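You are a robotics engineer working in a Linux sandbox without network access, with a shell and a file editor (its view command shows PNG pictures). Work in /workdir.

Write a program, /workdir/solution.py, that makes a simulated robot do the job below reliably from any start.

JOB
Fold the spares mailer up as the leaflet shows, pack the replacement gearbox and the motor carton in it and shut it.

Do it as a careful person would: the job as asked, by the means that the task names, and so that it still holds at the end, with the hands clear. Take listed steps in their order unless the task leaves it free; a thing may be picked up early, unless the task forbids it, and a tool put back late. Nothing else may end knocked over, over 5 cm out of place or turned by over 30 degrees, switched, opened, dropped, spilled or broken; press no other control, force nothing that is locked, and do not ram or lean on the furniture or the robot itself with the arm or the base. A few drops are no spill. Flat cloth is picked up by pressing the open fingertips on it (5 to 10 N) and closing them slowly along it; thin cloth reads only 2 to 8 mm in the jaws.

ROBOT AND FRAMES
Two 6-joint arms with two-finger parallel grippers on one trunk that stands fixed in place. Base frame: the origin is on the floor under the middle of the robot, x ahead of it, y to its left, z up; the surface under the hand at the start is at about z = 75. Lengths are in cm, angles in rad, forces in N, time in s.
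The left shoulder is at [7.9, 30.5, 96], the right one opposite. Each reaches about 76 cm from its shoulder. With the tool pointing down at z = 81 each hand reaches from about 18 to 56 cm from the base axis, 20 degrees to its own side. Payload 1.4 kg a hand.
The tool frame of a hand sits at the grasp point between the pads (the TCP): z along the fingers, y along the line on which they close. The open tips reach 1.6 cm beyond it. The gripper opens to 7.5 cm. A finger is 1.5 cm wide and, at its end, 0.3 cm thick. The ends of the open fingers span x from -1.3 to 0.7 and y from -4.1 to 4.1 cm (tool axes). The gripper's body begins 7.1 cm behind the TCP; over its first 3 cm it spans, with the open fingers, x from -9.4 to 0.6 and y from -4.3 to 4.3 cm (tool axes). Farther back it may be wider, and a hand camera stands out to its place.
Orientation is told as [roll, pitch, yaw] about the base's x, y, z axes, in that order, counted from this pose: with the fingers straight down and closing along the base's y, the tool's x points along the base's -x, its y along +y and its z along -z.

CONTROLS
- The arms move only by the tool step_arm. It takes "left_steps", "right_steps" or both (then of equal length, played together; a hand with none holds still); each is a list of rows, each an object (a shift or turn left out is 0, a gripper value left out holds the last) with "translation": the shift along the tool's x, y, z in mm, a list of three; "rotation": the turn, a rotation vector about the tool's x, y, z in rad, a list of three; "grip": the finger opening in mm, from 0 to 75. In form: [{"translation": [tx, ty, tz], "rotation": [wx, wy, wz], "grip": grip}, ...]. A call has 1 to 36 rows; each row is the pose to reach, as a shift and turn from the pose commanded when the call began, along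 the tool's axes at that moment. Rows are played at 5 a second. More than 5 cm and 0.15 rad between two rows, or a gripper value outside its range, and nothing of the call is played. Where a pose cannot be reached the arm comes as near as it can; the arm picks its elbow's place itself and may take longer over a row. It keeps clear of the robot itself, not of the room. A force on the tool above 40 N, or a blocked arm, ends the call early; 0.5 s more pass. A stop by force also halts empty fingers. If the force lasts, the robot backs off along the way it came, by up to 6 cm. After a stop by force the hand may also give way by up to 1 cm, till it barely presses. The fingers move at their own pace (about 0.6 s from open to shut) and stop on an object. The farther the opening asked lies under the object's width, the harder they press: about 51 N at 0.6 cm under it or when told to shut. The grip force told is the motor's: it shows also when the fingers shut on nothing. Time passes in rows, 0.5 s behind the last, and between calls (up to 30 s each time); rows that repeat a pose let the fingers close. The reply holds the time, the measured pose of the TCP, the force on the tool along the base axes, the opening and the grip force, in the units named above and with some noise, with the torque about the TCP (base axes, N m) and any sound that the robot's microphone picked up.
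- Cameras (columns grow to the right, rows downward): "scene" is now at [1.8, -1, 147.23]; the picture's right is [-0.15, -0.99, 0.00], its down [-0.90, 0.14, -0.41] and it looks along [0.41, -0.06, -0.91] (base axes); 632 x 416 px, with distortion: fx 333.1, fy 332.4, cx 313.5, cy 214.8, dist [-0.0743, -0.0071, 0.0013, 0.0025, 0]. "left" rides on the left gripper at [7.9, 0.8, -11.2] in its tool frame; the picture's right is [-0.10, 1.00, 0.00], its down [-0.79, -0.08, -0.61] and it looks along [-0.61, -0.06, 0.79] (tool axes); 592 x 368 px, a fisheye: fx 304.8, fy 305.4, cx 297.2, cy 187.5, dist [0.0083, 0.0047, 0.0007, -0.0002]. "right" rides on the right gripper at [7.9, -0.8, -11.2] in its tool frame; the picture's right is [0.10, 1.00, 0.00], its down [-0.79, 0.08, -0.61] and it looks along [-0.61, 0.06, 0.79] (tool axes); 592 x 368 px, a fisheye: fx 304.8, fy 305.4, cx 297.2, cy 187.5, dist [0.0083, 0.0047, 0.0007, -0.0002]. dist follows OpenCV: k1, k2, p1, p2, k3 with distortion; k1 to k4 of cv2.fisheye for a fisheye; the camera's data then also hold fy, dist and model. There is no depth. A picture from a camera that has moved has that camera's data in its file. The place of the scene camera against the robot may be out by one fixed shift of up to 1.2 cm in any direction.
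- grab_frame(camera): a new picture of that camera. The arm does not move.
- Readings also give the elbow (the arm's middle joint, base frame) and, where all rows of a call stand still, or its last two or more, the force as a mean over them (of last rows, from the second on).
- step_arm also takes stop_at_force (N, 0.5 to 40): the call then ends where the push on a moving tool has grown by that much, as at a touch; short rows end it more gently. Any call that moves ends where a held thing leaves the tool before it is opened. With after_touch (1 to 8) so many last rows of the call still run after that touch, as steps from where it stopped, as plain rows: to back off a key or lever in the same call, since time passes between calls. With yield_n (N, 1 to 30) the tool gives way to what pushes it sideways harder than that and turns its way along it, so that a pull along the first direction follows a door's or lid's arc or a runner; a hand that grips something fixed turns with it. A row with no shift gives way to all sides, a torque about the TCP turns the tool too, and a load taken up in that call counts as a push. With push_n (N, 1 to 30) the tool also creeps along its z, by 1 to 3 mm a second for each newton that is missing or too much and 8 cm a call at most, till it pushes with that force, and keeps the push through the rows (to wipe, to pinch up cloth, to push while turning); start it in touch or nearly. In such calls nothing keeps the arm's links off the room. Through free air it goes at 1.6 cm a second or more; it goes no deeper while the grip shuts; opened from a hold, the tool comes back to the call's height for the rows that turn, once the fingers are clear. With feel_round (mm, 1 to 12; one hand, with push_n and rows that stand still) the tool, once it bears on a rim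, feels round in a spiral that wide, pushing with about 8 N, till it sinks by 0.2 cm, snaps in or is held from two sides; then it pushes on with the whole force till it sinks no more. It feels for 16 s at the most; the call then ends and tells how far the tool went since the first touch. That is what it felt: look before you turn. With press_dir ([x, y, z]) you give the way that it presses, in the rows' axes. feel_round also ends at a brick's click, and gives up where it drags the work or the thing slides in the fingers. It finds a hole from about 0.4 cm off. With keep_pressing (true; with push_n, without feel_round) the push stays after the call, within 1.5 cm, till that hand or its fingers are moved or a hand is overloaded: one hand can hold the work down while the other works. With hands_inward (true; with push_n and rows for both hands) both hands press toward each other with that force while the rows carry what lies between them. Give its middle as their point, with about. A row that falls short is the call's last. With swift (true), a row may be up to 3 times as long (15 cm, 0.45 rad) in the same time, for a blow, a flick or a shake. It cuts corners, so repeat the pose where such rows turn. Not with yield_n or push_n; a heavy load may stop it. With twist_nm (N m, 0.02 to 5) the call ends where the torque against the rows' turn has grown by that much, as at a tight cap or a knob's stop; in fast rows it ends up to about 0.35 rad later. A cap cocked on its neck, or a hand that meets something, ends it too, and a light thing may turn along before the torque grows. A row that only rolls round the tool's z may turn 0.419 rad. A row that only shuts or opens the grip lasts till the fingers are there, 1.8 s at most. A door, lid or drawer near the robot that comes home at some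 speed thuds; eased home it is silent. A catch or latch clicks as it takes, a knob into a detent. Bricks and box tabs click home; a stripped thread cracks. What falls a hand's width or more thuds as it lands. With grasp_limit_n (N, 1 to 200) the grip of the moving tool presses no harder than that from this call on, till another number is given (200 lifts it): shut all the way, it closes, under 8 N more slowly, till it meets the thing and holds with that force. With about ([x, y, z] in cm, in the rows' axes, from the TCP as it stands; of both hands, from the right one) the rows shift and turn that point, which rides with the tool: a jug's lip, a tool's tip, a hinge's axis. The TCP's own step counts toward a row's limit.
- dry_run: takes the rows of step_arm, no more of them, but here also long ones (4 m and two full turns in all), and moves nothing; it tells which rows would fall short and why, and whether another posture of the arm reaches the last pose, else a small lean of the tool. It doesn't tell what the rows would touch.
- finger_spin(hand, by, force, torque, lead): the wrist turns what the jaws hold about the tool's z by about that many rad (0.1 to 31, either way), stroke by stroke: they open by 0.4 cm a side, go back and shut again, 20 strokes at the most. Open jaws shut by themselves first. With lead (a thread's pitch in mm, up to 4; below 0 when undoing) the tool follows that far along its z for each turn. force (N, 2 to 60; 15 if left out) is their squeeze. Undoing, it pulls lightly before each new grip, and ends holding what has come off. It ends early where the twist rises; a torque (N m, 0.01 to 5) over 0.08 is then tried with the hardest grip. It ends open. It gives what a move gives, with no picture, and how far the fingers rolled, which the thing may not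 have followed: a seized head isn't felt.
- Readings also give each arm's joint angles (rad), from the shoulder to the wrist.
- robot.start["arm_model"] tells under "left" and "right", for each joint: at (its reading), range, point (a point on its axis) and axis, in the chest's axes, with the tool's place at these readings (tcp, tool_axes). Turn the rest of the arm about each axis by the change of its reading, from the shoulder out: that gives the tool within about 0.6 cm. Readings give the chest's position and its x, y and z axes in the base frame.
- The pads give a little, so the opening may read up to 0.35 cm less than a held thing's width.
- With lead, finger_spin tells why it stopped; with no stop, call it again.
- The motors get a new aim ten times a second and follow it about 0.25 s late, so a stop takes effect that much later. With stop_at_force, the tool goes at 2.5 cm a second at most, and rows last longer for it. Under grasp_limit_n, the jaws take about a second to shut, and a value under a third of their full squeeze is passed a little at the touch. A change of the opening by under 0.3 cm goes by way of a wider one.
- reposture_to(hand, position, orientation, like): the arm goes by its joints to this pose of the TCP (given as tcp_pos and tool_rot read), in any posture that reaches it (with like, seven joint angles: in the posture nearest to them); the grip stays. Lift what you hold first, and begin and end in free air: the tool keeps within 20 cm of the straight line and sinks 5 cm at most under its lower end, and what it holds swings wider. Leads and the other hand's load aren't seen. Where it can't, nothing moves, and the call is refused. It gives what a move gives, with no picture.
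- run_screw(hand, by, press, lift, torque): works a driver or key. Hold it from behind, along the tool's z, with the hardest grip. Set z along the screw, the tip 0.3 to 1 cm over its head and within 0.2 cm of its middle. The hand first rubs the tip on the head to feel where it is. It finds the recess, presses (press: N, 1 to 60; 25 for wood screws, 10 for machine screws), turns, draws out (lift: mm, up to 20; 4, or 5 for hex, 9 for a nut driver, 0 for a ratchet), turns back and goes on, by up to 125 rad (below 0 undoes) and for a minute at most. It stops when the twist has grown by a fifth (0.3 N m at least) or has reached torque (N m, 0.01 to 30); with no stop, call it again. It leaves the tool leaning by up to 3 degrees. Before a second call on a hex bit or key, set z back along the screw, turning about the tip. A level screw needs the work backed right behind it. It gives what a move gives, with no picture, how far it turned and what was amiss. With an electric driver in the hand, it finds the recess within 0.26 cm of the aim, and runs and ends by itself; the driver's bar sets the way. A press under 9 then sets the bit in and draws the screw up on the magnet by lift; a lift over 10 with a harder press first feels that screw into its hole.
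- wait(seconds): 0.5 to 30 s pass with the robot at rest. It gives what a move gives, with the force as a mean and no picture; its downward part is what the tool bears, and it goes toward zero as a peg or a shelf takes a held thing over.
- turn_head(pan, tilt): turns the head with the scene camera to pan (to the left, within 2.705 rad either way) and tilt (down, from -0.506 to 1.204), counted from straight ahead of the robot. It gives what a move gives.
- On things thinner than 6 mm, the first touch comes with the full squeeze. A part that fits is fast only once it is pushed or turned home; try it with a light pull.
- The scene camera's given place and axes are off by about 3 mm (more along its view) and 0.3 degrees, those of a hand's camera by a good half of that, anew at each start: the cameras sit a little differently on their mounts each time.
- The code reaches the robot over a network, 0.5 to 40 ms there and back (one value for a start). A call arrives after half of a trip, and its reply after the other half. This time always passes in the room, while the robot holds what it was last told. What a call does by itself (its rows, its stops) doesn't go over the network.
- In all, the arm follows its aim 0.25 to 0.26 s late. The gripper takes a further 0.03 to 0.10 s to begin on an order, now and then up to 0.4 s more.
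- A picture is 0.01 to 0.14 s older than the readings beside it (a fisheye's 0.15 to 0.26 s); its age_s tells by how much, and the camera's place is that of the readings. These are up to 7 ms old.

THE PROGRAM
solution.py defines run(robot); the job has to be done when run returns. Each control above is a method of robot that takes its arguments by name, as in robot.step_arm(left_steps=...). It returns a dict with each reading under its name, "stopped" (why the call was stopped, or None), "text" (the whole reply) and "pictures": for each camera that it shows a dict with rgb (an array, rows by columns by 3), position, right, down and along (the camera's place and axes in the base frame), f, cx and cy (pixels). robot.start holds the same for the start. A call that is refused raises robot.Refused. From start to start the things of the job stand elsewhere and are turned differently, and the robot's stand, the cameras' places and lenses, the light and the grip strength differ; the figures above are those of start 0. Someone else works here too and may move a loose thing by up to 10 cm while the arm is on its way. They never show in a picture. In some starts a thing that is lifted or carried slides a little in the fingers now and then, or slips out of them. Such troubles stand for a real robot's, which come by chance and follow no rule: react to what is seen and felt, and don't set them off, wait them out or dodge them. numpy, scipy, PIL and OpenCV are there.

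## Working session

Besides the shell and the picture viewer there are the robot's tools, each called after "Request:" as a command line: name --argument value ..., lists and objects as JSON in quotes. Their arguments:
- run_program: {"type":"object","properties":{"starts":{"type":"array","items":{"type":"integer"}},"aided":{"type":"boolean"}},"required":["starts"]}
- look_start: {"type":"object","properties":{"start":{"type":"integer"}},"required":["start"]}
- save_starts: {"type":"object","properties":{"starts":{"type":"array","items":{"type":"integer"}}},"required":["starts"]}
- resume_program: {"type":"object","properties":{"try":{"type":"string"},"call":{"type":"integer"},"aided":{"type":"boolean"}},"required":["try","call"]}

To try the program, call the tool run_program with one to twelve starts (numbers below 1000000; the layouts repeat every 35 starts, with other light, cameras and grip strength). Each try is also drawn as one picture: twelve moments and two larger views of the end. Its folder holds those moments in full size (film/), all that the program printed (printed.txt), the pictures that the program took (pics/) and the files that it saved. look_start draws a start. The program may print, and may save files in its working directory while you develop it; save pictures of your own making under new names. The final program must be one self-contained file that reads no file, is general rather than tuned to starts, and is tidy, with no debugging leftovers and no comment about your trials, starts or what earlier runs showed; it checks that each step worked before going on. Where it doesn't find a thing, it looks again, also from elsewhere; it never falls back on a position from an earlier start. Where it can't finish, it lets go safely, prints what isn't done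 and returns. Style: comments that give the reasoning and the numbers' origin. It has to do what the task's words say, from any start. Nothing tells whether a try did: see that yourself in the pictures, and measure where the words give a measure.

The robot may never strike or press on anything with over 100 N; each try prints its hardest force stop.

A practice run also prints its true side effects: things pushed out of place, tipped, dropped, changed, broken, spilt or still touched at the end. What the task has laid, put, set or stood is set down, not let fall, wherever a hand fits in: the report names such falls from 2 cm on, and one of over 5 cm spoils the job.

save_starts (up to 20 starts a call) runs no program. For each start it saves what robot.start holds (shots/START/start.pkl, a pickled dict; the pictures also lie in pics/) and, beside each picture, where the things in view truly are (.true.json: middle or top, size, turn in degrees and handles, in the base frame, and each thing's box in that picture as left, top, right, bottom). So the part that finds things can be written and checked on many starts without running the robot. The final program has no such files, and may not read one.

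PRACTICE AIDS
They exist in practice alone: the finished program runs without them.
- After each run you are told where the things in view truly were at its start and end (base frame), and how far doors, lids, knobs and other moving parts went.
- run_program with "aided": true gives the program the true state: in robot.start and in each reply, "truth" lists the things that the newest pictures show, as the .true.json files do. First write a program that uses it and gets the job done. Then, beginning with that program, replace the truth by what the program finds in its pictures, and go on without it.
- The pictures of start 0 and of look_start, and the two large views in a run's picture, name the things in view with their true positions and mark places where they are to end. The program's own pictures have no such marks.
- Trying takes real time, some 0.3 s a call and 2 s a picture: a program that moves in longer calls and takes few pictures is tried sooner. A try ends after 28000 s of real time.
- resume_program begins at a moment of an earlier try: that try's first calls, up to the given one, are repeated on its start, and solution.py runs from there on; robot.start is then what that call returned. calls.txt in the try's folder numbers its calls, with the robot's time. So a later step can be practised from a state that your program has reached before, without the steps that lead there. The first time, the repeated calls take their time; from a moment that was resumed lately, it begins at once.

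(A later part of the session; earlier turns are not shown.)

View /workdir/tmp/m.png

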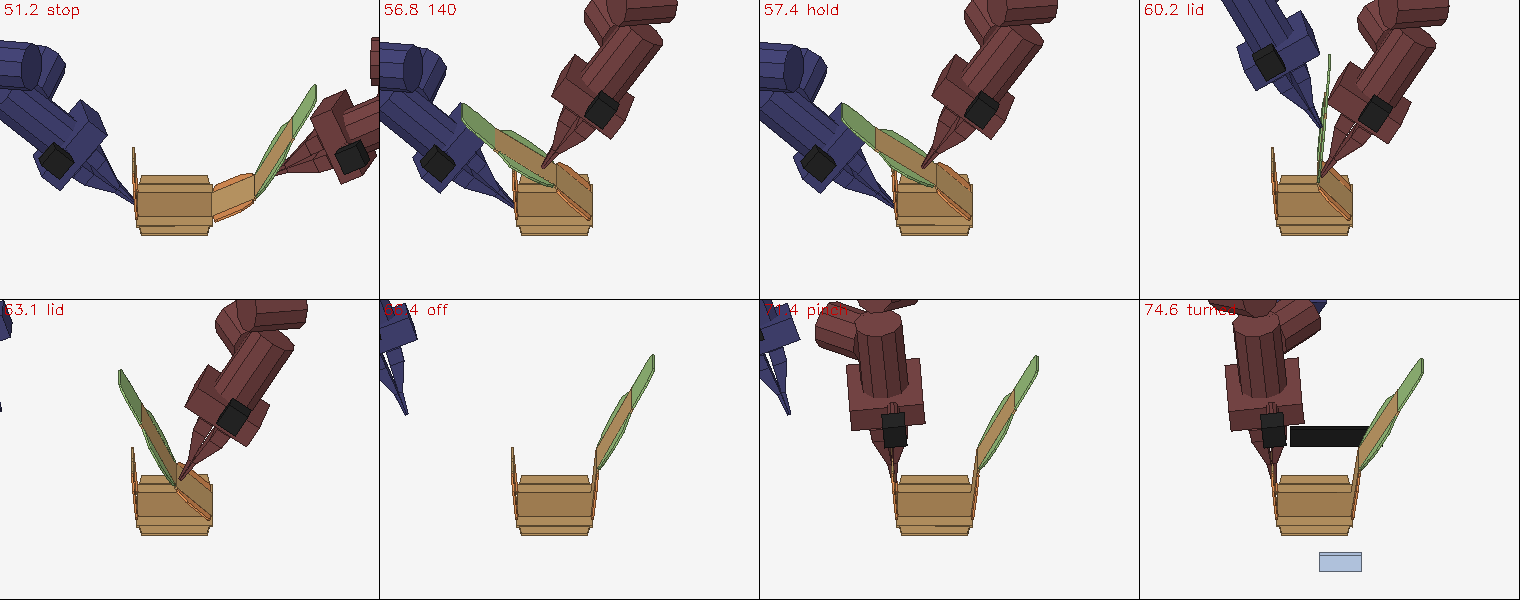

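```bash
cd /workdir && ls -la . src dev tmp | head -120
```

```text
.:
total 72
drwxr-xr-x 10 agent agent  4096 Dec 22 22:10 .
drwxr-xr-x 22 root  root   4096 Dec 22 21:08 ..
drwxr-xr-x  2 agent agent  4096 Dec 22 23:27 __pycache__
drwxr-xr-x  2 agent agent  4096 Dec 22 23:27 dev
drwxr-xr-x  2 agent agent  4096 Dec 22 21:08 pics
drwxr-xr-x 39 agent agent  4096 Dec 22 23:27 runs
drwxr-xr-x 37 agent agent  4096 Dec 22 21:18 shots
-rw-r--r--  1 agent agent 27524 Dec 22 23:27 solution.py
drwxr-xr-x  2 agent agent  4096 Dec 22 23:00 src
drwxr-xr-x  3 agent agent  4096 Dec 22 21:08 start0
drwxr-xr-x  2 agent agent  4096 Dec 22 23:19 tmp

dev:
total 140
drwxr-xr-x  2 agent agent  4096 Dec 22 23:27 .
drwxr-xr-x 10 agent agent  4096 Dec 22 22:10 ..
-rw-r--r--  1 agent agent   333 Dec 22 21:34 cal24.py
-rw-r--r--  1 agent agent  2748 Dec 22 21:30 cam0.py
-rw-r--r--  1 agent agent  1109 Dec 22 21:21 e1.py
-rw-r--r--  1 agent agent   500 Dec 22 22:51 e10.py
-rw-r--r--  1 agent agent   359 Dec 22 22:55 e11.py
-rw-r--r--  1 agent agent   416 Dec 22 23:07 e12.py
-rw-r--r--  1 agent agent  1103 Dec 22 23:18 e13.py
-rw-r--r--  1 agent agent   849 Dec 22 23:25 e14.py
-rw-r--r--  1 agent agent   549 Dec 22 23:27 e15.py
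-rw-r--r--  1 agent agent  1475 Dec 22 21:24 e2.py
-rw-r--r--  1 agent agent  1890 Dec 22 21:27 e3.py
-rw-r--r--  1 agent agent  1117 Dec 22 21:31 e4.py
-rw-r--r--  1 agent agent   668 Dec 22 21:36 e5.py
-rw-r--r--  1 agent agent  1077 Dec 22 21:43 e6.py
-rw-r--r--  1 agent agent   841 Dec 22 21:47 e7.py
-rw-r--r--  1 agent agent  1605 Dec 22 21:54 e8.py
-rw-r--r--  1 agent agent  1514 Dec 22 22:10 e9.py
-rw-r--r--  1 agent agent  5805 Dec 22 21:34 fit0.py
-rw-r--r--  1 agent agent   872 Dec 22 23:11 h.py
-rwxr-xr-x  1 agent agent   183 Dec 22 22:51 last.sh
-rw-r--r--  1 agent agent  4526 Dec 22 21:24 lib0.py
-rwxr-xr-x  1 agent agent   109 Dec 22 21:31 mk.sh
-rwxr-xr-x  1 agent agent   144 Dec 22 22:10 mk2.sh
-rwxr-xr-x  1 agent agent   799 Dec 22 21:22 mont.py
-rw-r--r--  1 agent agent  3343 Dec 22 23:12 real.py
-rw-r--r--  1 agent agent 14107 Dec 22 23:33 rep.py
-rwxr-xr-x  1 agent agent   388 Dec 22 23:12 st.py
-rw-r--r--  1 agent agent   302 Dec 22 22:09 te.py

src:
total 36
drwxr-xr-x  2 agent agent  4096 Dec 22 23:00 .
drwxr-xr-x 10 agent agent  4096 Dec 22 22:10 ..
-rw-r--r--  1 agent agent 10366 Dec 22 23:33 p1.py
-rw-r--r--  1 agent agent 13401 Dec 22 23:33 p3.py

tmp:
total 21840
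drwxr-xr-x  2 agent agent    4096 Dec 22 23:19 .
drwxr-xr-x 10 agent agent    4096 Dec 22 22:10 ..
-rw-r--r--  1 agent agent   39649 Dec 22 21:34 007_start24.pkl
-rw-r--r--  1 agent agent   39649 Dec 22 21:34 007_start25.pkl
-rw-r--r--  1 agent agent     776 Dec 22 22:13 a.py
-rw-r--r--  1 agent agent 1052386 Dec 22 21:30 avg.png
-rw-r--r--  1 agent agent     530 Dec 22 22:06 b.py
-rw-r--r--  1 agent agent     194 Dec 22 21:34 c.py
-rw-r--r--  1 agent agent     889 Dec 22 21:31 f.py
-rw-r--r--  1 agent agent     603 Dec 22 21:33 f2.py
-rw-r--r--  1 agent agent    2053 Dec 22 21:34 f3.py
-rw-r--r--  1 agent agent  826539 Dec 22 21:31 f_002_right.png
-rw-r--r--  1 agent agent  746538 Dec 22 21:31 f_003_left.png
-rw-r--r--  1 agent agent  705361 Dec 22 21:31 f_005_left.png
-rw-r--r--  1 agent agent  747217 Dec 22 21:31 f_008_right.png
-rw-r--r--  1 agent agent  809037 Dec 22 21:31 f_013_right.png
-rw-r--r--  1 agent agent  747730 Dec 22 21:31 f_014_left.png
-rw-r--r--  1 agent agent  813558 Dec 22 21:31 f_025_right.png
-rw-r--r--  1 agent agent     997 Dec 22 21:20 geo.py
-rw-r--r--  1 agent agent 3412859 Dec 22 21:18 grid0.png
-rw-r--r--  1 agent agent 3449090 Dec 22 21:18 grid1.png
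-rw-r--r--  1 agent agent 3451629 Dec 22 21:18 grid2.png
-rw-r--r--  1 agent agent 3008338 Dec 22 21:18 grid3.png
-rw-r--r--  1 agent agent    1139 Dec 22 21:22 k.py
-rw-r--r--  1 agent agent     652 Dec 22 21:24 k2.py
-rw-r--r--  1 agent agent  155993 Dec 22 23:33 m.png
-rw-r--r--  1 agent agent   12214 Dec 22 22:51 p3_old.py
-rw-r--r--  1 agent agent     858 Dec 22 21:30 r.py
-rw-r--r--  1 agent agent 2250266 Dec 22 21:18 s0.png
-rw-r--r--  1 agent agent    1188 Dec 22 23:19 state.py
-rw-r--r--  1 agent agent     339 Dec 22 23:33 t.py
-rw-r--r--  1 agent agent     265 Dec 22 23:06 t2.py
```

```bash
cd /workdir && cat src/p1.py
```

```text
"""Fold a roll-end mailer, pack the gearbox and the motor carton in it and shut it.

Lengths are in cm and in the base frame unless said otherwise.
"""
import cv2
import numpy as np
from scipy.spatial.transform import Rotation

TABLE = 75.0                        # height of the table top, from the task
UP = np.array([0.0, 0.0, 1.0])
HANDS = ("left", "right")
SIGN = {"left": 1, "right": -1}     # the side of the base's y axis that an arm is on
OTHER = {"left": "right", "right": "left"}


class Failed(Exception):
    """A step could not be done; the text says which."""


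def unit(v):
    v = np.asarray(v, float)
    return v / np.linalg.norm(v, axis=-1, keepdims=True)


def turn(vector):
    """The matrix of a rotation vector."""
    return cv2.Rodrigues(np.asarray(vector, float))[0]


def turn_of(matrix):
    """The rotation vector of a matrix."""
    return Rotation.from_matrix(matrix).as_rotvec()


def about_z(angle):
    return turn([0, 0, angle])


def wrap(angle, period=2 * np.pi):
    return (angle + period / 2) % period - period / 2


def cosd(degrees):
    return np.cos(np.radians(degrees))


def sind(degrees):
    return np.sin(np.radians(degrees))


# ------------------------------------------------------------------------------------ arms

# Link lengths and joint ranges are those of robot.start["arm_model"].
SHOULDER = np.array([6.0, 30.0, 96.0])
SHOULDER_OFFSET, UPPER_ARM, FOREARM, ELBOW_OFFSET, WRIST_LINK = 2.0, 26.4, 24.5, 6.0, 7.4
WRIST_IN_TOOL = np.array([-4.4, 0.0, -16.63])
JOINT_LOW = np.array([-2.58, -1.536, 0.035, -1.536, 0.035, -2.059])
JOINT_HIGH = np.array([3.019, 2.059, 3.054, 1.536, 3.106, 2.059])
STIFFNESS = np.array([80, 80, 80, 10, 10, 10]) * 100.0   # N cm/rad: joint torque over joint lag
TOOL_DOWN = np.diag([-1.0, 1.0, -1.0])
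CAMERA_IN_TOOL = np.array([7.9, 0.0, -11.2])
PLATE = (18.5, 87.5)                # a hand camera must be ahead of this x or above this z (by dry_run)
TIP = np.array([0.0, 0.0, 1.3])     # where the shut fingertips touch, in the tool frame


def forward(hand, q):
    """The fingertips' place and the tool's axes, and each joint's place and axis."""
    s = SIGN[hand]
    shoulder = SHOULDER * [1, s, 1]
    plane = about_z(-s * q[0])
    pivot = shoulder + plane[:, 0] * SHOULDER_OFFSET
    elbow = pivot + plane @ turn([0, q[1], 0]) @ [0, 0, UPPER_ARM]
    fore = plane @ turn([0, q[1] + q[2] - np.pi / 2, 0])
    knuckle = elbow + fore @ [FOREARM, 0, ELBOW_OFFSET]
    link = fore @ turn([0, q[3] - np.pi / 2, 0])
    wrist = knuckle - link[:, 2] * WRIST_LINK
    flange = link @ turn([s * (q[4] - np.pi / 2), 0, 0])
    axes = flange @ about_z(s * q[5]) @ TOOL_DOWN
    places = np.array([shoulder, pivot, elbow, knuckle, wrist, wrist])
    spins = np.array([-s * UP, plane[:, 1], plane[:, 1], plane[:, 1], s * link[:, 0], s * flange[:, 2]])
    return wrist + axes @ (TIP - WRIST_IN_TOOL), axes, places, spins


def inverse(hand, tip, axes):
    """The joint angles for a pose, and the room (rad) left to the nearest limit."""
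    s = SIGN[hand]
    wrist = tip + axes @ (WRIST_IN_TOOL - TIP) - SHOULDER * [1, s, 1]
    bearing = np.arctan2(wrist[1], wrist[0])
    local = about_z(-bearing) @ axes @ TOOL_DOWN
    pitch = np.arctan2(local[0, 2], local[2, 2])
    roll = -np.arcsin(np.clip(local[1, 2], -1, 1))
    spin = np.arctan2(local[1, 0], local[1, 1])
    out = np.hypot(wrist[0], wrist[1]) - SHOULDER_OFFSET + WRIST_LINK * np.sin(pitch)
    up = wrist[2] + WRIST_LINK * np.cos(pitch)
    fore, span = np.hypot(FOREARM, ELBOW_OFFSET), np.hypot(out, up)
    bend = np.arccos(np.clip((span ** 2 - UPPER_ARM ** 2 - fore ** 2) / (2 * UPPER_ARM * fore), -1, 1))
    lift = np.arctan2(out, up) - np.arctan2(fore * np.sin(bend), UPPER_ARM + fore * np.cos(bend))
    elbow = bend + np.arctan2(ELBOW_OFFSET, FOREARM)
    q = np.array([-s * bearing, lift, elbow, pitch + np.pi - lift - elbow, np.pi / 2 + s * roll, s * spin])
    return q, min((q - JOINT_LOW).min(), (JOINT_HIGH - q).min(), (UPPER_ARM + fore - span) / 10)


class Pose:
    """The point between the fingertips, the tool's axes, the opening and the force (N) to exert."""

    def __init__(self, tip, axes, grip=0.0, force=(0, 0, 0)):
        self.tip, self.axes, self.grip, self.force = np.asarray(tip, float), axes, grip, np.asarray(force, float)

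    def shifted(self, by):
        return Pose(self.tip + by, self.axes, self.grip, self.force)

    def raised(self, by):
        return self.shifted(by * UP)

    def backed(self, by):
        """Drawn back along the fingers."""
        return self.shifted(-by * self.axes[:, 2])

    def gripping(self, grip):
        return Pose(self.tip, self.axes, grip, self.force)

    def pushing(self, force):
        return Pose(self.tip, self.axes, self.grip, force * np.ones(3))

    def toward(self, other, share):
        swing = turn(share * turn_of(other.axes @ self.axes.T))
        return Pose(self.tip + share * (other.tip - self.tip), swing @ self.axes, other.grip,
                    self.force + share * (other.force - self.force))


class Arms:
    """Moves the hands to true poses; `error(hand, q)` tells how the truth differs from the readings."""

    def __init__(self, robot, error):
        self.robot, self.error, self.reply = robot, error, robot.start
        self.sent = {hand: self.reading(hand) for hand in HANDS}
        self.aim = {hand: self.pose(hand) for hand in HANDS}

    def joints(self, hand):
        return np.delete(np.array(self.reply[hand + "_joint angles"], float), 2)  # the third is a dummy

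    def width(self, hand):
        return self.reply[hand + "_width"]

    def reading(self, hand):
        axes = Rotation.from_euler("xyz", self.reply[hand + "_tool_rot"]).as_matrix() @ TOOL_DOWN
        return Pose(self.reply[hand + "_tcp_pos"] + axes @ TIP, axes, self.width(hand))

    def pose(self, hand):
        """Where the hand truly is."""
        read, off = self.reading(hand), self.error(hand, self.joints(hand))
        return Pose(read.tip + off[:3], turn(off[3:]) @ read.axes, read.grip)

    def order(self, hand, pose):
        """The pose to command so that the hand truly comes to `pose`."""
        asked = pose
        for _ in range(2):
            off = self.error(hand, inverse(hand, asked.tip, asked.axes)[0])
            asked = Pose(pose.tip - off[:3], turn(-off[3:]) @ pose.axes, pose.grip)
        if pose.force.any():
            # The joints are springs: lead each by the torque that the force asks of it.
            q = inverse(hand, asked.tip, asked.axes)[0]
            tip, _, places, spins = forward(hand, q)
            lead = np.cross(spins, tip - places) @ pose.force / STIFFNESS
            asked = Pose(*forward(hand, q + lead)[:2], pose.grip)
        return asked

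    def exerted(self, hand):
        """The force at the fingertips, from how far the joints lag; friction blurs each lag alike."""
        q, sent = self.joints(hand), self.sent[hand]
        tip, _, places, spins = forward(hand, q)
        lag = inverse(hand, sent.tip, sent.axes)[0] - q
        return np.linalg.lstsq(np.cross(spins, tip - places) / STIFFNESS[:, None], lag, rcond=None)[0]

    def room(self, hand, pose):
        """How far a pose is from the joints' ends (rad) and from the robot's own plate (dm)."""
        asked = self.order(hand, pose)
        camera = asked.tip + asked.axes @ (CAMERA_IN_TOOL - TIP)
        plate = min(max(camera[0] - PLATE[0], camera[2] - PLATE[1]), asked.tip[0] - PLATE[0] + 1.5) / 10
        return min(inverse(hand, asked.tip, asked.axes)[1], plate)

    def move(self, paths, speed=20.0, settle=0, **options):
        """Take each hand named in `paths` through its poses at `speed` cm/s, in step with the other."""
        paths = {hand: [path] if isinstance(path, Pose) else list(path) for hand, path in paths.items()}
        rows = {hand: [self.aim[hand]] for hand in paths}
        for leg in range(max(map(len, paths.values()))):
            ends = {hand: (rows[hand][-1], path[min(leg, len(path) - 1)]) for hand, path in paths.items()}
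            # Five rows are played a second, and a row may turn by 0.15 rad at most.
            asked = [(self.order(hand, a), self.order(hand, b)) for hand, (a, b) in ends.items()]
            count = int(np.ceil(max(max(np.linalg.norm(b.tip - a.tip) / (speed / 5),
                                        np.linalg.norm(turn_of(b.axes @ a.axes.T)) / 0.125, 1)
                                    for a, b in asked)))
            for a, b in ends.values():
                if b.tip[2] < TABLE + 0.8:      # land at 2.5 cm/s, or the touch is a blow
                    count = max(count, int(np.ceil((a.tip[2] - b.tip[2]) / 0.51)))
            for hand, (a, b) in ends.items():
                rows[hand] += [a.toward(b, (k + 1) / count) for k in range(count)]
        rows = {hand: poses[1:] + poses[-1:] * settle for hand, poses in rows.items()}
        for first in range(0, len(next(iter(rows.values()))), 36):
            self._play({hand: poses[first:first + 36] for hand, poses in rows.items()}, options)
        return self.reply

    def wait(self, seconds):
        self.reply = self.robot.wait(seconds=seconds)

    def _play(self, rows, options):
        steps, orders = {}, {}
        for hand, poses in rows.items():
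            origin = self.sent[hand]
            orders[hand] = [self.order(hand, pose) for pose in poses]
            steps[hand + "_steps"] = [
                {"translation": (10 * (origin.axes.T @ (p.tip - p.axes @ TIP - origin.tip) + TIP)).tolist(),
                 "rotation": turn_of(origin.axes.T @ p.axes).tolist(),
                 "grip": float(np.clip(10 * p.grip, 0, 75))} for p in orders[hand]]
        self.reply = self.robot.step_arm(**steps, **options)
        for hand in rows:
            self.sent[hand], self.aim[hand] = orders[hand][-1], rows[hand][-1]
        if self.reply["stopped"] or "out of reach" in self.reply["text"]:
            aim = dict(self.aim)
            for hand in HANDS if self.reply["stopped"] else rows:      # a stop slackens both arms
                self.sent[hand], self.aim[hand] = self.reading(hand), self.pose(hand).gripping(aim[hand].grip)
            if "left the tool" not in self.reply["text"]:
                raise Failed("a move was cut short")
            self.move(aim, 10, 1)   # the jaws closed further, as they do when card gives way
```

```bash
cd /workdir && cat src/p3.py
```

```text
# ------------------------------------------------------------------------------------ the job

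class Side:
    """Poses for one hand, told along the mailer's edges from the middle of its base.

    u runs toward the hand's own side, v toward the robot and z up from the table, so the
    same numbers serve both hands.
    """

    def __init__(self, hand, place):
        axes = about_z(wrap(place[2], np.pi / 2))
        self.origin = np.array([place[0], place[1], TABLE])
        self.u, self.v = SIGN[hand] * axes[:, 1], -axes[:, 0]

    def lean(self, out=0.0, back=0.0, spin=0.0):
        """At rest the fingers point down and close along u, with the camera toward the robot.

        In degrees: `spin` turns the camera toward the hand's own side, then the wrist leans
        `back` toward the robot and `out` to its own side.
        """
        plane = sind(out) * self.u + cosd(out) * UP
        across = cosd(out) * self.u - sind(out) * UP
        along = -(cosd(back) * plane + sind(back) * self.v)
        camera = cosd(spin) * (cosd(back) * self.v - sind(back) * plane) + sind(spin) * across
        return np.column_stack([camera, np.cross(along, camera), along])

    def __call__(self, u, v, z, out=0.0, back=0.0, grip=0.0, spin=0.0):
        return Pose(self.origin + u * self.u + v * self.v + z * UP, self.lean(out, back, spin), grip)


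class Crease:
    """A crease through `point`, whose flap points along `flat` at 0 degrees and along `square` at 90."""

    def __init__(self, point, flat, square):
        self.point, self.flat, self.square = point, flat, square

    def along(self, angle):
        return cosd(angle) * self.flat + sind(angle) * self.square

    def at(self, angle, radius):
        return self.point + radius * self.along(angle)

    def polar(self, point):
        a, b = (point - self.point) @ self.flat, (point - self.point) @ self.square
        return (np.degrees(np.arctan2(b, a)) + 90) % 360 - 90, np.hypot(a, b)


class Job:
    def __init__(self, arms, eyes):
        self.arms, self.eyes, self.move = arms, eyes, arms.move

    def side(self, hand):
        return Side(hand, self.eyes.place)

    def lid_hand(self):
        return "left" if np.cos(self.eyes.place[2]) > 0 else "right"

    def press(self, pin, force=15):
        return [pin.raised(1.5), pin, pin.pushing(-force * UP)]

    def lift_off(self, hand, by=2):
        pose = self.arms.aim[hand].pushing(0)
        return [pose, pose.raised(by)]

    def crank(self, hand, crease, radius, goal, force, leans, inward=0.25, step=20):
        """Push a flap round its crease, each step from where the finger has got to; gives the angle.

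        `leans` lists angles with the lean of the hand there. The flap gives way at about `force`.
        """
        side, leans = self.side(hand), np.array(leans, float)
        for _ in range(int(220 / step)):
            angle, reach = crease.polar(self.arms.pose(hand).tip)
            push = self.arms.exerted(hand) @ crease.along(angle + 90)
            note(f'  crank {angle:.0f} {reach:.1f} {push:.1f}', 2)
            if angle > goal - 3 or push > 1.5 * force + 3:
                break
            push = max(push, 0.0)
            reach += np.clip(radius - reach, -0.3, 0.3)
            path = []
            for a in np.linspace(angle, min(angle + step, goal), 3)[1:]:
                lean = [np.interp(a, leans[:, 0], column) for column in leans[:, 1:].T]
                path.append(Pose(crease.at(a, reach), side.lean(*lean), 0,
                                 push * crease.along(a + 90) - inward * min(push, force) * crease.along(a)))
            self.move({hand: path}, 15)
        return angle

    def uncrank(self, hand, crease, rest, leans):
        """The poses that let a flap spring back to `rest` behind the finger."""
        side, leans = self.side(hand), np.array(leans, float)
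        angle, reach = crease.polar(self.arms.pose(hand).tip)
        return [Pose(crease.at(a, reach), side.lean(*[np.interp(a, leans[:, 0], c) for c in leans[:, 1:].T]))
                for a in np.linspace(angle, rest, 6)[1:]]

    def start_crease(self, work, hinge, length, v, lift, goal):
        """Bend a flat flap by friction on its edge; `lift` is the force that bends its crease."""
        w, hold = self.side(work), OTHER[work]
        pin, edge = self.arms.aim[hold], w(hinge + length + 0.1, v, 0)
        crease = Crease(w(hinge, v, 0).tip, w.u, UP)
        beside = edge.shifted(w.u)
        butt = 6.5
        self.move({work: beside.raised(1.5)}, settle=1)
        self.move({work: [beside, beside.pushing(-4 * UP), edge.pushing(-4 * UP - 3 * w.u), edge.pushing(-4 * UP - (butt + 1) * w.u)],
                   hold: [pin] * 3 + [pin.pushing(pin.force + butt / 2 * w.u)]}, 8); note('butt')
        for _ in range(7):
            angle, reach = crease.polar(self.arms.pose(work).tip)
            if angle > goal - 3 or reach < length - 1.8:
                break
            a = min(angle + 14, goal + 30 / length)
            self.move({work: Pose(crease.at(a, reach), edge.axes, 0, lift * crease.along(a + 90) - butt * crease.along(a))}, 6); note('  lift', 2)
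        note('lift')
        self.move({work: [Pose(crease.at(angle - 12, reach), edge.axes, 0, -3 * w.u), Pose(crease.at(angle - 20, reach + 0.3), edge.axes), w(hinge + length + 1.5, v, 3, 10)], hold: pin}, 10); note('let go')

    def get_under(self, work, edge, v, back=10):
        w = self.side(work)
        self.move({work: [w(edge + 1.5, v, 1.5, 45, back), w(edge + 1, v, 0.5, 45, back), w(edge - 1.3, v, 0.5, 45, back)]}, 10); note('under')

    def front_wall(self):
        hold = self.lid_hand()
        work = OTHER[hold]
        w, h = self.side(work), self.side(hold)
        self.move({work: [w(2, 0, 8, 15, 10)] + self.press(w(0, 0, 0.3, 15, 10)), hold: h(27, 0, 6)})
        self.start_crease(hold, 4.65, 20.2, 0, 1.2, 38)
        self.move({work: self.lift_off(work) + [w(13, 2.5, 3, 45, 10)], hold: [h(26, 0, 10, 10, 10), h(22, 0, 10, 20, 10), h(13, 2.5, 6, 30, 10)]})
        self.move({hold: self.press(h(12, 2.5, 0.4, 30, 10), 4)}); note('tilt')
        self.get_under(work, 10.5, 2.5)
        self.move({hold: self.lift_off(hold, 5) + [h(3, 2.5, 4, 45, 10)] + self.press(h(2, 2.5, 0.3, 45, 10))}); note('pin')
        crease = Crease(w(4.65, 2.5, 0).tip, w.u, UP)
        leans = [(30, 45, 10), (140, 32, 10)]
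        self.crank(work, crease, 4.5, 146, 6.5, leans); self.arms.wait(25); note('140')
        self.move({work: self.uncrank(work, crease, 55, leans) + [w(11, 2.5, 9, 30, 10)]})
        self.move({hold: self.lift_off(hold) + [h(12, 2.5, 8, 45, 10), h(27, 0, 10, 55, 10), h(28, 0, 1.5, 55, 10), h(22, 0, 1.2, 55, 10)]}); note('under')

    def back_wall(self):
        work = self.lid_hand()
        hold = OTHER[work]
        w, h = self.side(work), self.side(hold)
        pin = h(0.5, 0, 0.3, 30, 10)
        self.move({hold: [pin.backed(10), pin.backed(3), pin, pin.pushing(-15 * UP)]}); note('pin')
        crease = Crease(w(4.65, 0, 0).tip, w.u, UP)
        leans = [(10, 55, 10), (60, 55, 10), (120, 15, 10)]
        self.crank(work, crease, 17.5, 118, 1.4, leans, 0, 15); note('118')
        self.move({work: self.uncrank(work, crease, 45, leans) + [w(18, 0, 6, 65, 10), w(11, 0, 4, 65, 10)]}); note('back')
        self.move({hold: [pin, pin.backed(9), h(13, 0, 8, 50, 10), h(9, 0, 1.5, 50, 10), h(5.2, 0, 0.6, 50, 10)]}); note('stop')
        leans = [(50, 65, 10), (90, 50, 10), (140, 35, 10)]
        self.crank(work, crease, 5.0, 150, 5.5, leans, 0.5); note('140')
        self.move({work: self.arms.pose(work).gripping(0).pushing(-13 * UP - 2 * w.u)}, 8); note('hold')
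        lid = Crease(h(-0.15, 0, 3.9).tip, h.u, UP)
        arc = [Pose(lid.at(a, 7.8), h.lean(lean, 10)) for a, lean in ((15, 55), (40, 55), (65, 50), (85, 40), (102, 35))]
        self.move({hold: [h(8, 0, 2, 55, 10)] + arc[:-1] + [arc[-1].pushing(-2 * h.u)]}, 12); note('lid')
        self.arms.wait(5)
        self.move({hold: arc[-2:0:-1] + [h(24, 0, 12, 20)]}); note('lid')
        self.arms.wait(15)
        self.move({work: self.uncrank(work, crease, 75, leans) + [w(16, 0, 3, 65, 10), w(24, 4, 8, 50, 10)]}); note('off')

    def face_robot(self):
        hand = self.lid_hand()
        h = self.side(hand)
        grasp = h(-5.5, 2.5, 3.8, -5, 25, 3.5)
        self.move({hand: [h(24, 8, 18, 20, 10), h(12, 12, 24, 0, 25), h(-5, 8, 18, 0, 30), grasp.backed(5), grasp]})
        self.move({hand: grasp.gripping(0)}, settle=1); note('pinch')
        centre, goal = h.origin, np.array([42, 0, TABLE])
        swing = wrap(-np.pi / 2 - self.eyes.place[2])
        path = [Pose(centre + k * (goal - centre) + about_z(k * swing) @ (grasp.tip - centre), about_z(k * swing) @ grasp.axes) for k in np.linspace(0, 1, 5)[1:]]
        self.move({hand: path}, settle=2); note('turned')
        self.move({hand: [path[-1].gripping(3.5)] * 2 + [path[-1].gripping(3.5).backed(6)]})

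    def pin(self, hold):
        h = self.side(hold)
        pin = h(5.5, 0.3, 0.3, 15, 20)
        return [pin.backed(14), pin.backed(2), pin, pin.pushing(-15 * UP)]

    def ears(self, work):
        hold = OTHER[work]
        w = self.side(work)
        self.move({work: w(20, 2, 10, 30, 20)})
        self.move({hold: self.pin(hold), work: [w(20, 0, 10, 30, 20), w(17, -7.5, 2, 45, 25)]}); note('pin')
        for end, leans in ((-1, [(0, 45, 25, 0), (45, 45, 25, 0), (90, 40, 30, 0), (140, 35, 40, 0)]), (1, [(0, 25, 42, 0), (45, 25, 35, 0), (90, 25, 25, 0), (115, 25, 15, 15), (140, 25, 5, 35)])):
            crease = Crease(w(8.49, end * 4.8, 1.5).tip, w.u, -end * w.v)
            self.move({work: [w(15, end * 7, 1.8, *leans[0][1:3]), Pose(crease.at(-35, 3.3), w.lean(*leans[0][1:])), Pose(crease.at(10, 3.2), w.lean(*leans[0][1:]))]})
            self.crank(work, crease, 3.1, 135, 1.2, leans, 0.25, 30); self.arms.wait(12); note('ear')
            self.move({work: self.uncrank(work, crease, 70, leans) + [w(15, end * 1, 2, 30, 35)]}); note('out')
        self.move({work: w(20, 2, 6, 10, 15)})

    def trace(self, hand, poses, most, speed=12):
        """Follow poses against a resistance: each is led by the force that the last one needed."""
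        for pose in poses:
            force = self.arms.exerted(hand)
            self.move({hand: pose.pushing(force * min(0.85, most / max(np.linalg.norm(force), 0.1)))}, speed); note('  trace', 2)

    def side_wall(self, work):
        w = self.side(work)
        self.start_crease(work, 15, 6.05, 1, 3.5, 46); self.get_under(work, 20.7, 0.5)

        def rolling(wall, bend, out, grip, back=20):
            """The inner fingertip on the inner wall, 4 cm from the roll."""
            u = 8.83 + 6.3 * cosd(wall) + 3.8 * cosd(wall + bend) + 0.3 * sind(wall + bend)
            z = 6.3 * sind(wall) + 3.8 * sind(wall + bend) - 0.3 * cosd(wall + bend)
            return w(u + grip / 2 * cosd(out), 0.5, z - grip / 2 * sind(out), out, back, grip)
        self.move({work: [rolling(8, 10, 55, 0, 15), rolling(25, 15, 55, 0, 15), rolling(45, 20, 45, 0, 20), rolling(65, 25, 35, 0), rolling(85, 28, 30, 0)]}, 12); note('up')
        self.trace(work, [rolling(92, 45, 25, 6.5), rolling(93, 70, 22, 6.5), rolling(92, 90, 20, 6.5), rolling(90, 108, 20, 5.5),
                          rolling(90, 125, 10, 4.2), rolling(90, 140, 3, 3.2), w(7.9, 0.5, 2.5, 0, 20, 2.4)], 5)
        z = self.arms.pose(work).tip[2] - TABLE
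        self.move({work: [w(8, 0.5, z + 0.1, 0, 20, 2), w(8.4, 0.5, z + 0.3, 0, 20, 0.95)]}, 5, settle=3); note('close')
        for force in (6, 12, 18):
            self.move({work: w(8.4, 0.5, z - 0.3, 0, 20, 0.95).pushing(-force * UP)}, 5, settle=3); note('down')
        self.move({work: w(8.4, 0.5, z, 0, 20, 0.95)}, 8); note('slack')
        self.move({work: w(8.4, 0.5, z, 0, 20, 3.5)}, 5, settle=3); note('open')
        self.move({work: [w(8.4, 0.5, z, 0, 20, 3.5).backed(7), w(14, 4, 12, 15, 20)], OTHER[work]: self.pin(OTHER[work])[-2::-1]}); note('off')

    def swing(self, goal):
        """Slide the flat blank toward the place `goal` with a fingertip of each hand."""
        place = self.eyes.place
        swing = np.clip(1.35 * wrap(goal[2] - place[2]), -1.3, 1.3)
        middle = lambda p: np.array([p[0], p[1], TABLE + 0.3]) + about_z(p[2]) @ [0, 1, 0]
        start, end = middle(place), middle([goal[0], goal[1], place[2] + swing])
        paths = {}
        for hand in HANDS:
            def on_blank(k):
                tip = start + k * (end - start) + about_z((k - 0.5) * swing) @ [0, 10.5 * SIGN[hand], 0]
                poses = [Pose(tip, Side(hand, [0, 0, 0])(0, 0, 0, out, back).axes) for out, back in ((0, 10), (0, 0), (5, 15), (10, 20), (15, 30))]
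                return next((p for p in poses if self.arms.room(hand, p) > 0.1), poses[0])
            path = [on_blank(k) for k in np.linspace(0, 1, 5)]
            drag = lambda a, b: DRAG * unit(b.tip - a.tip) - PRESS * UP
            paths[hand] = [path[0].raised(5), path[0].raised(1.5), path[0], path[0].pushing(-PRESS * UP)], [b.pushing(drag(a, b)) for a, b in zip(path, path[1:])]
        for k, speed in enumerate((15, 4)):
            self.move({hand: paths[hand][k] for hand in HANDS}, speed); note('swing')
        self.move({hand: [self.arms.pose(hand).gripping(0).pushing(-2 * UP), self.arms.pose(hand).gripping(0).raised(4)] for hand in HANDS})
        note('swing')
PRESS, DRAG = 8, 4
```

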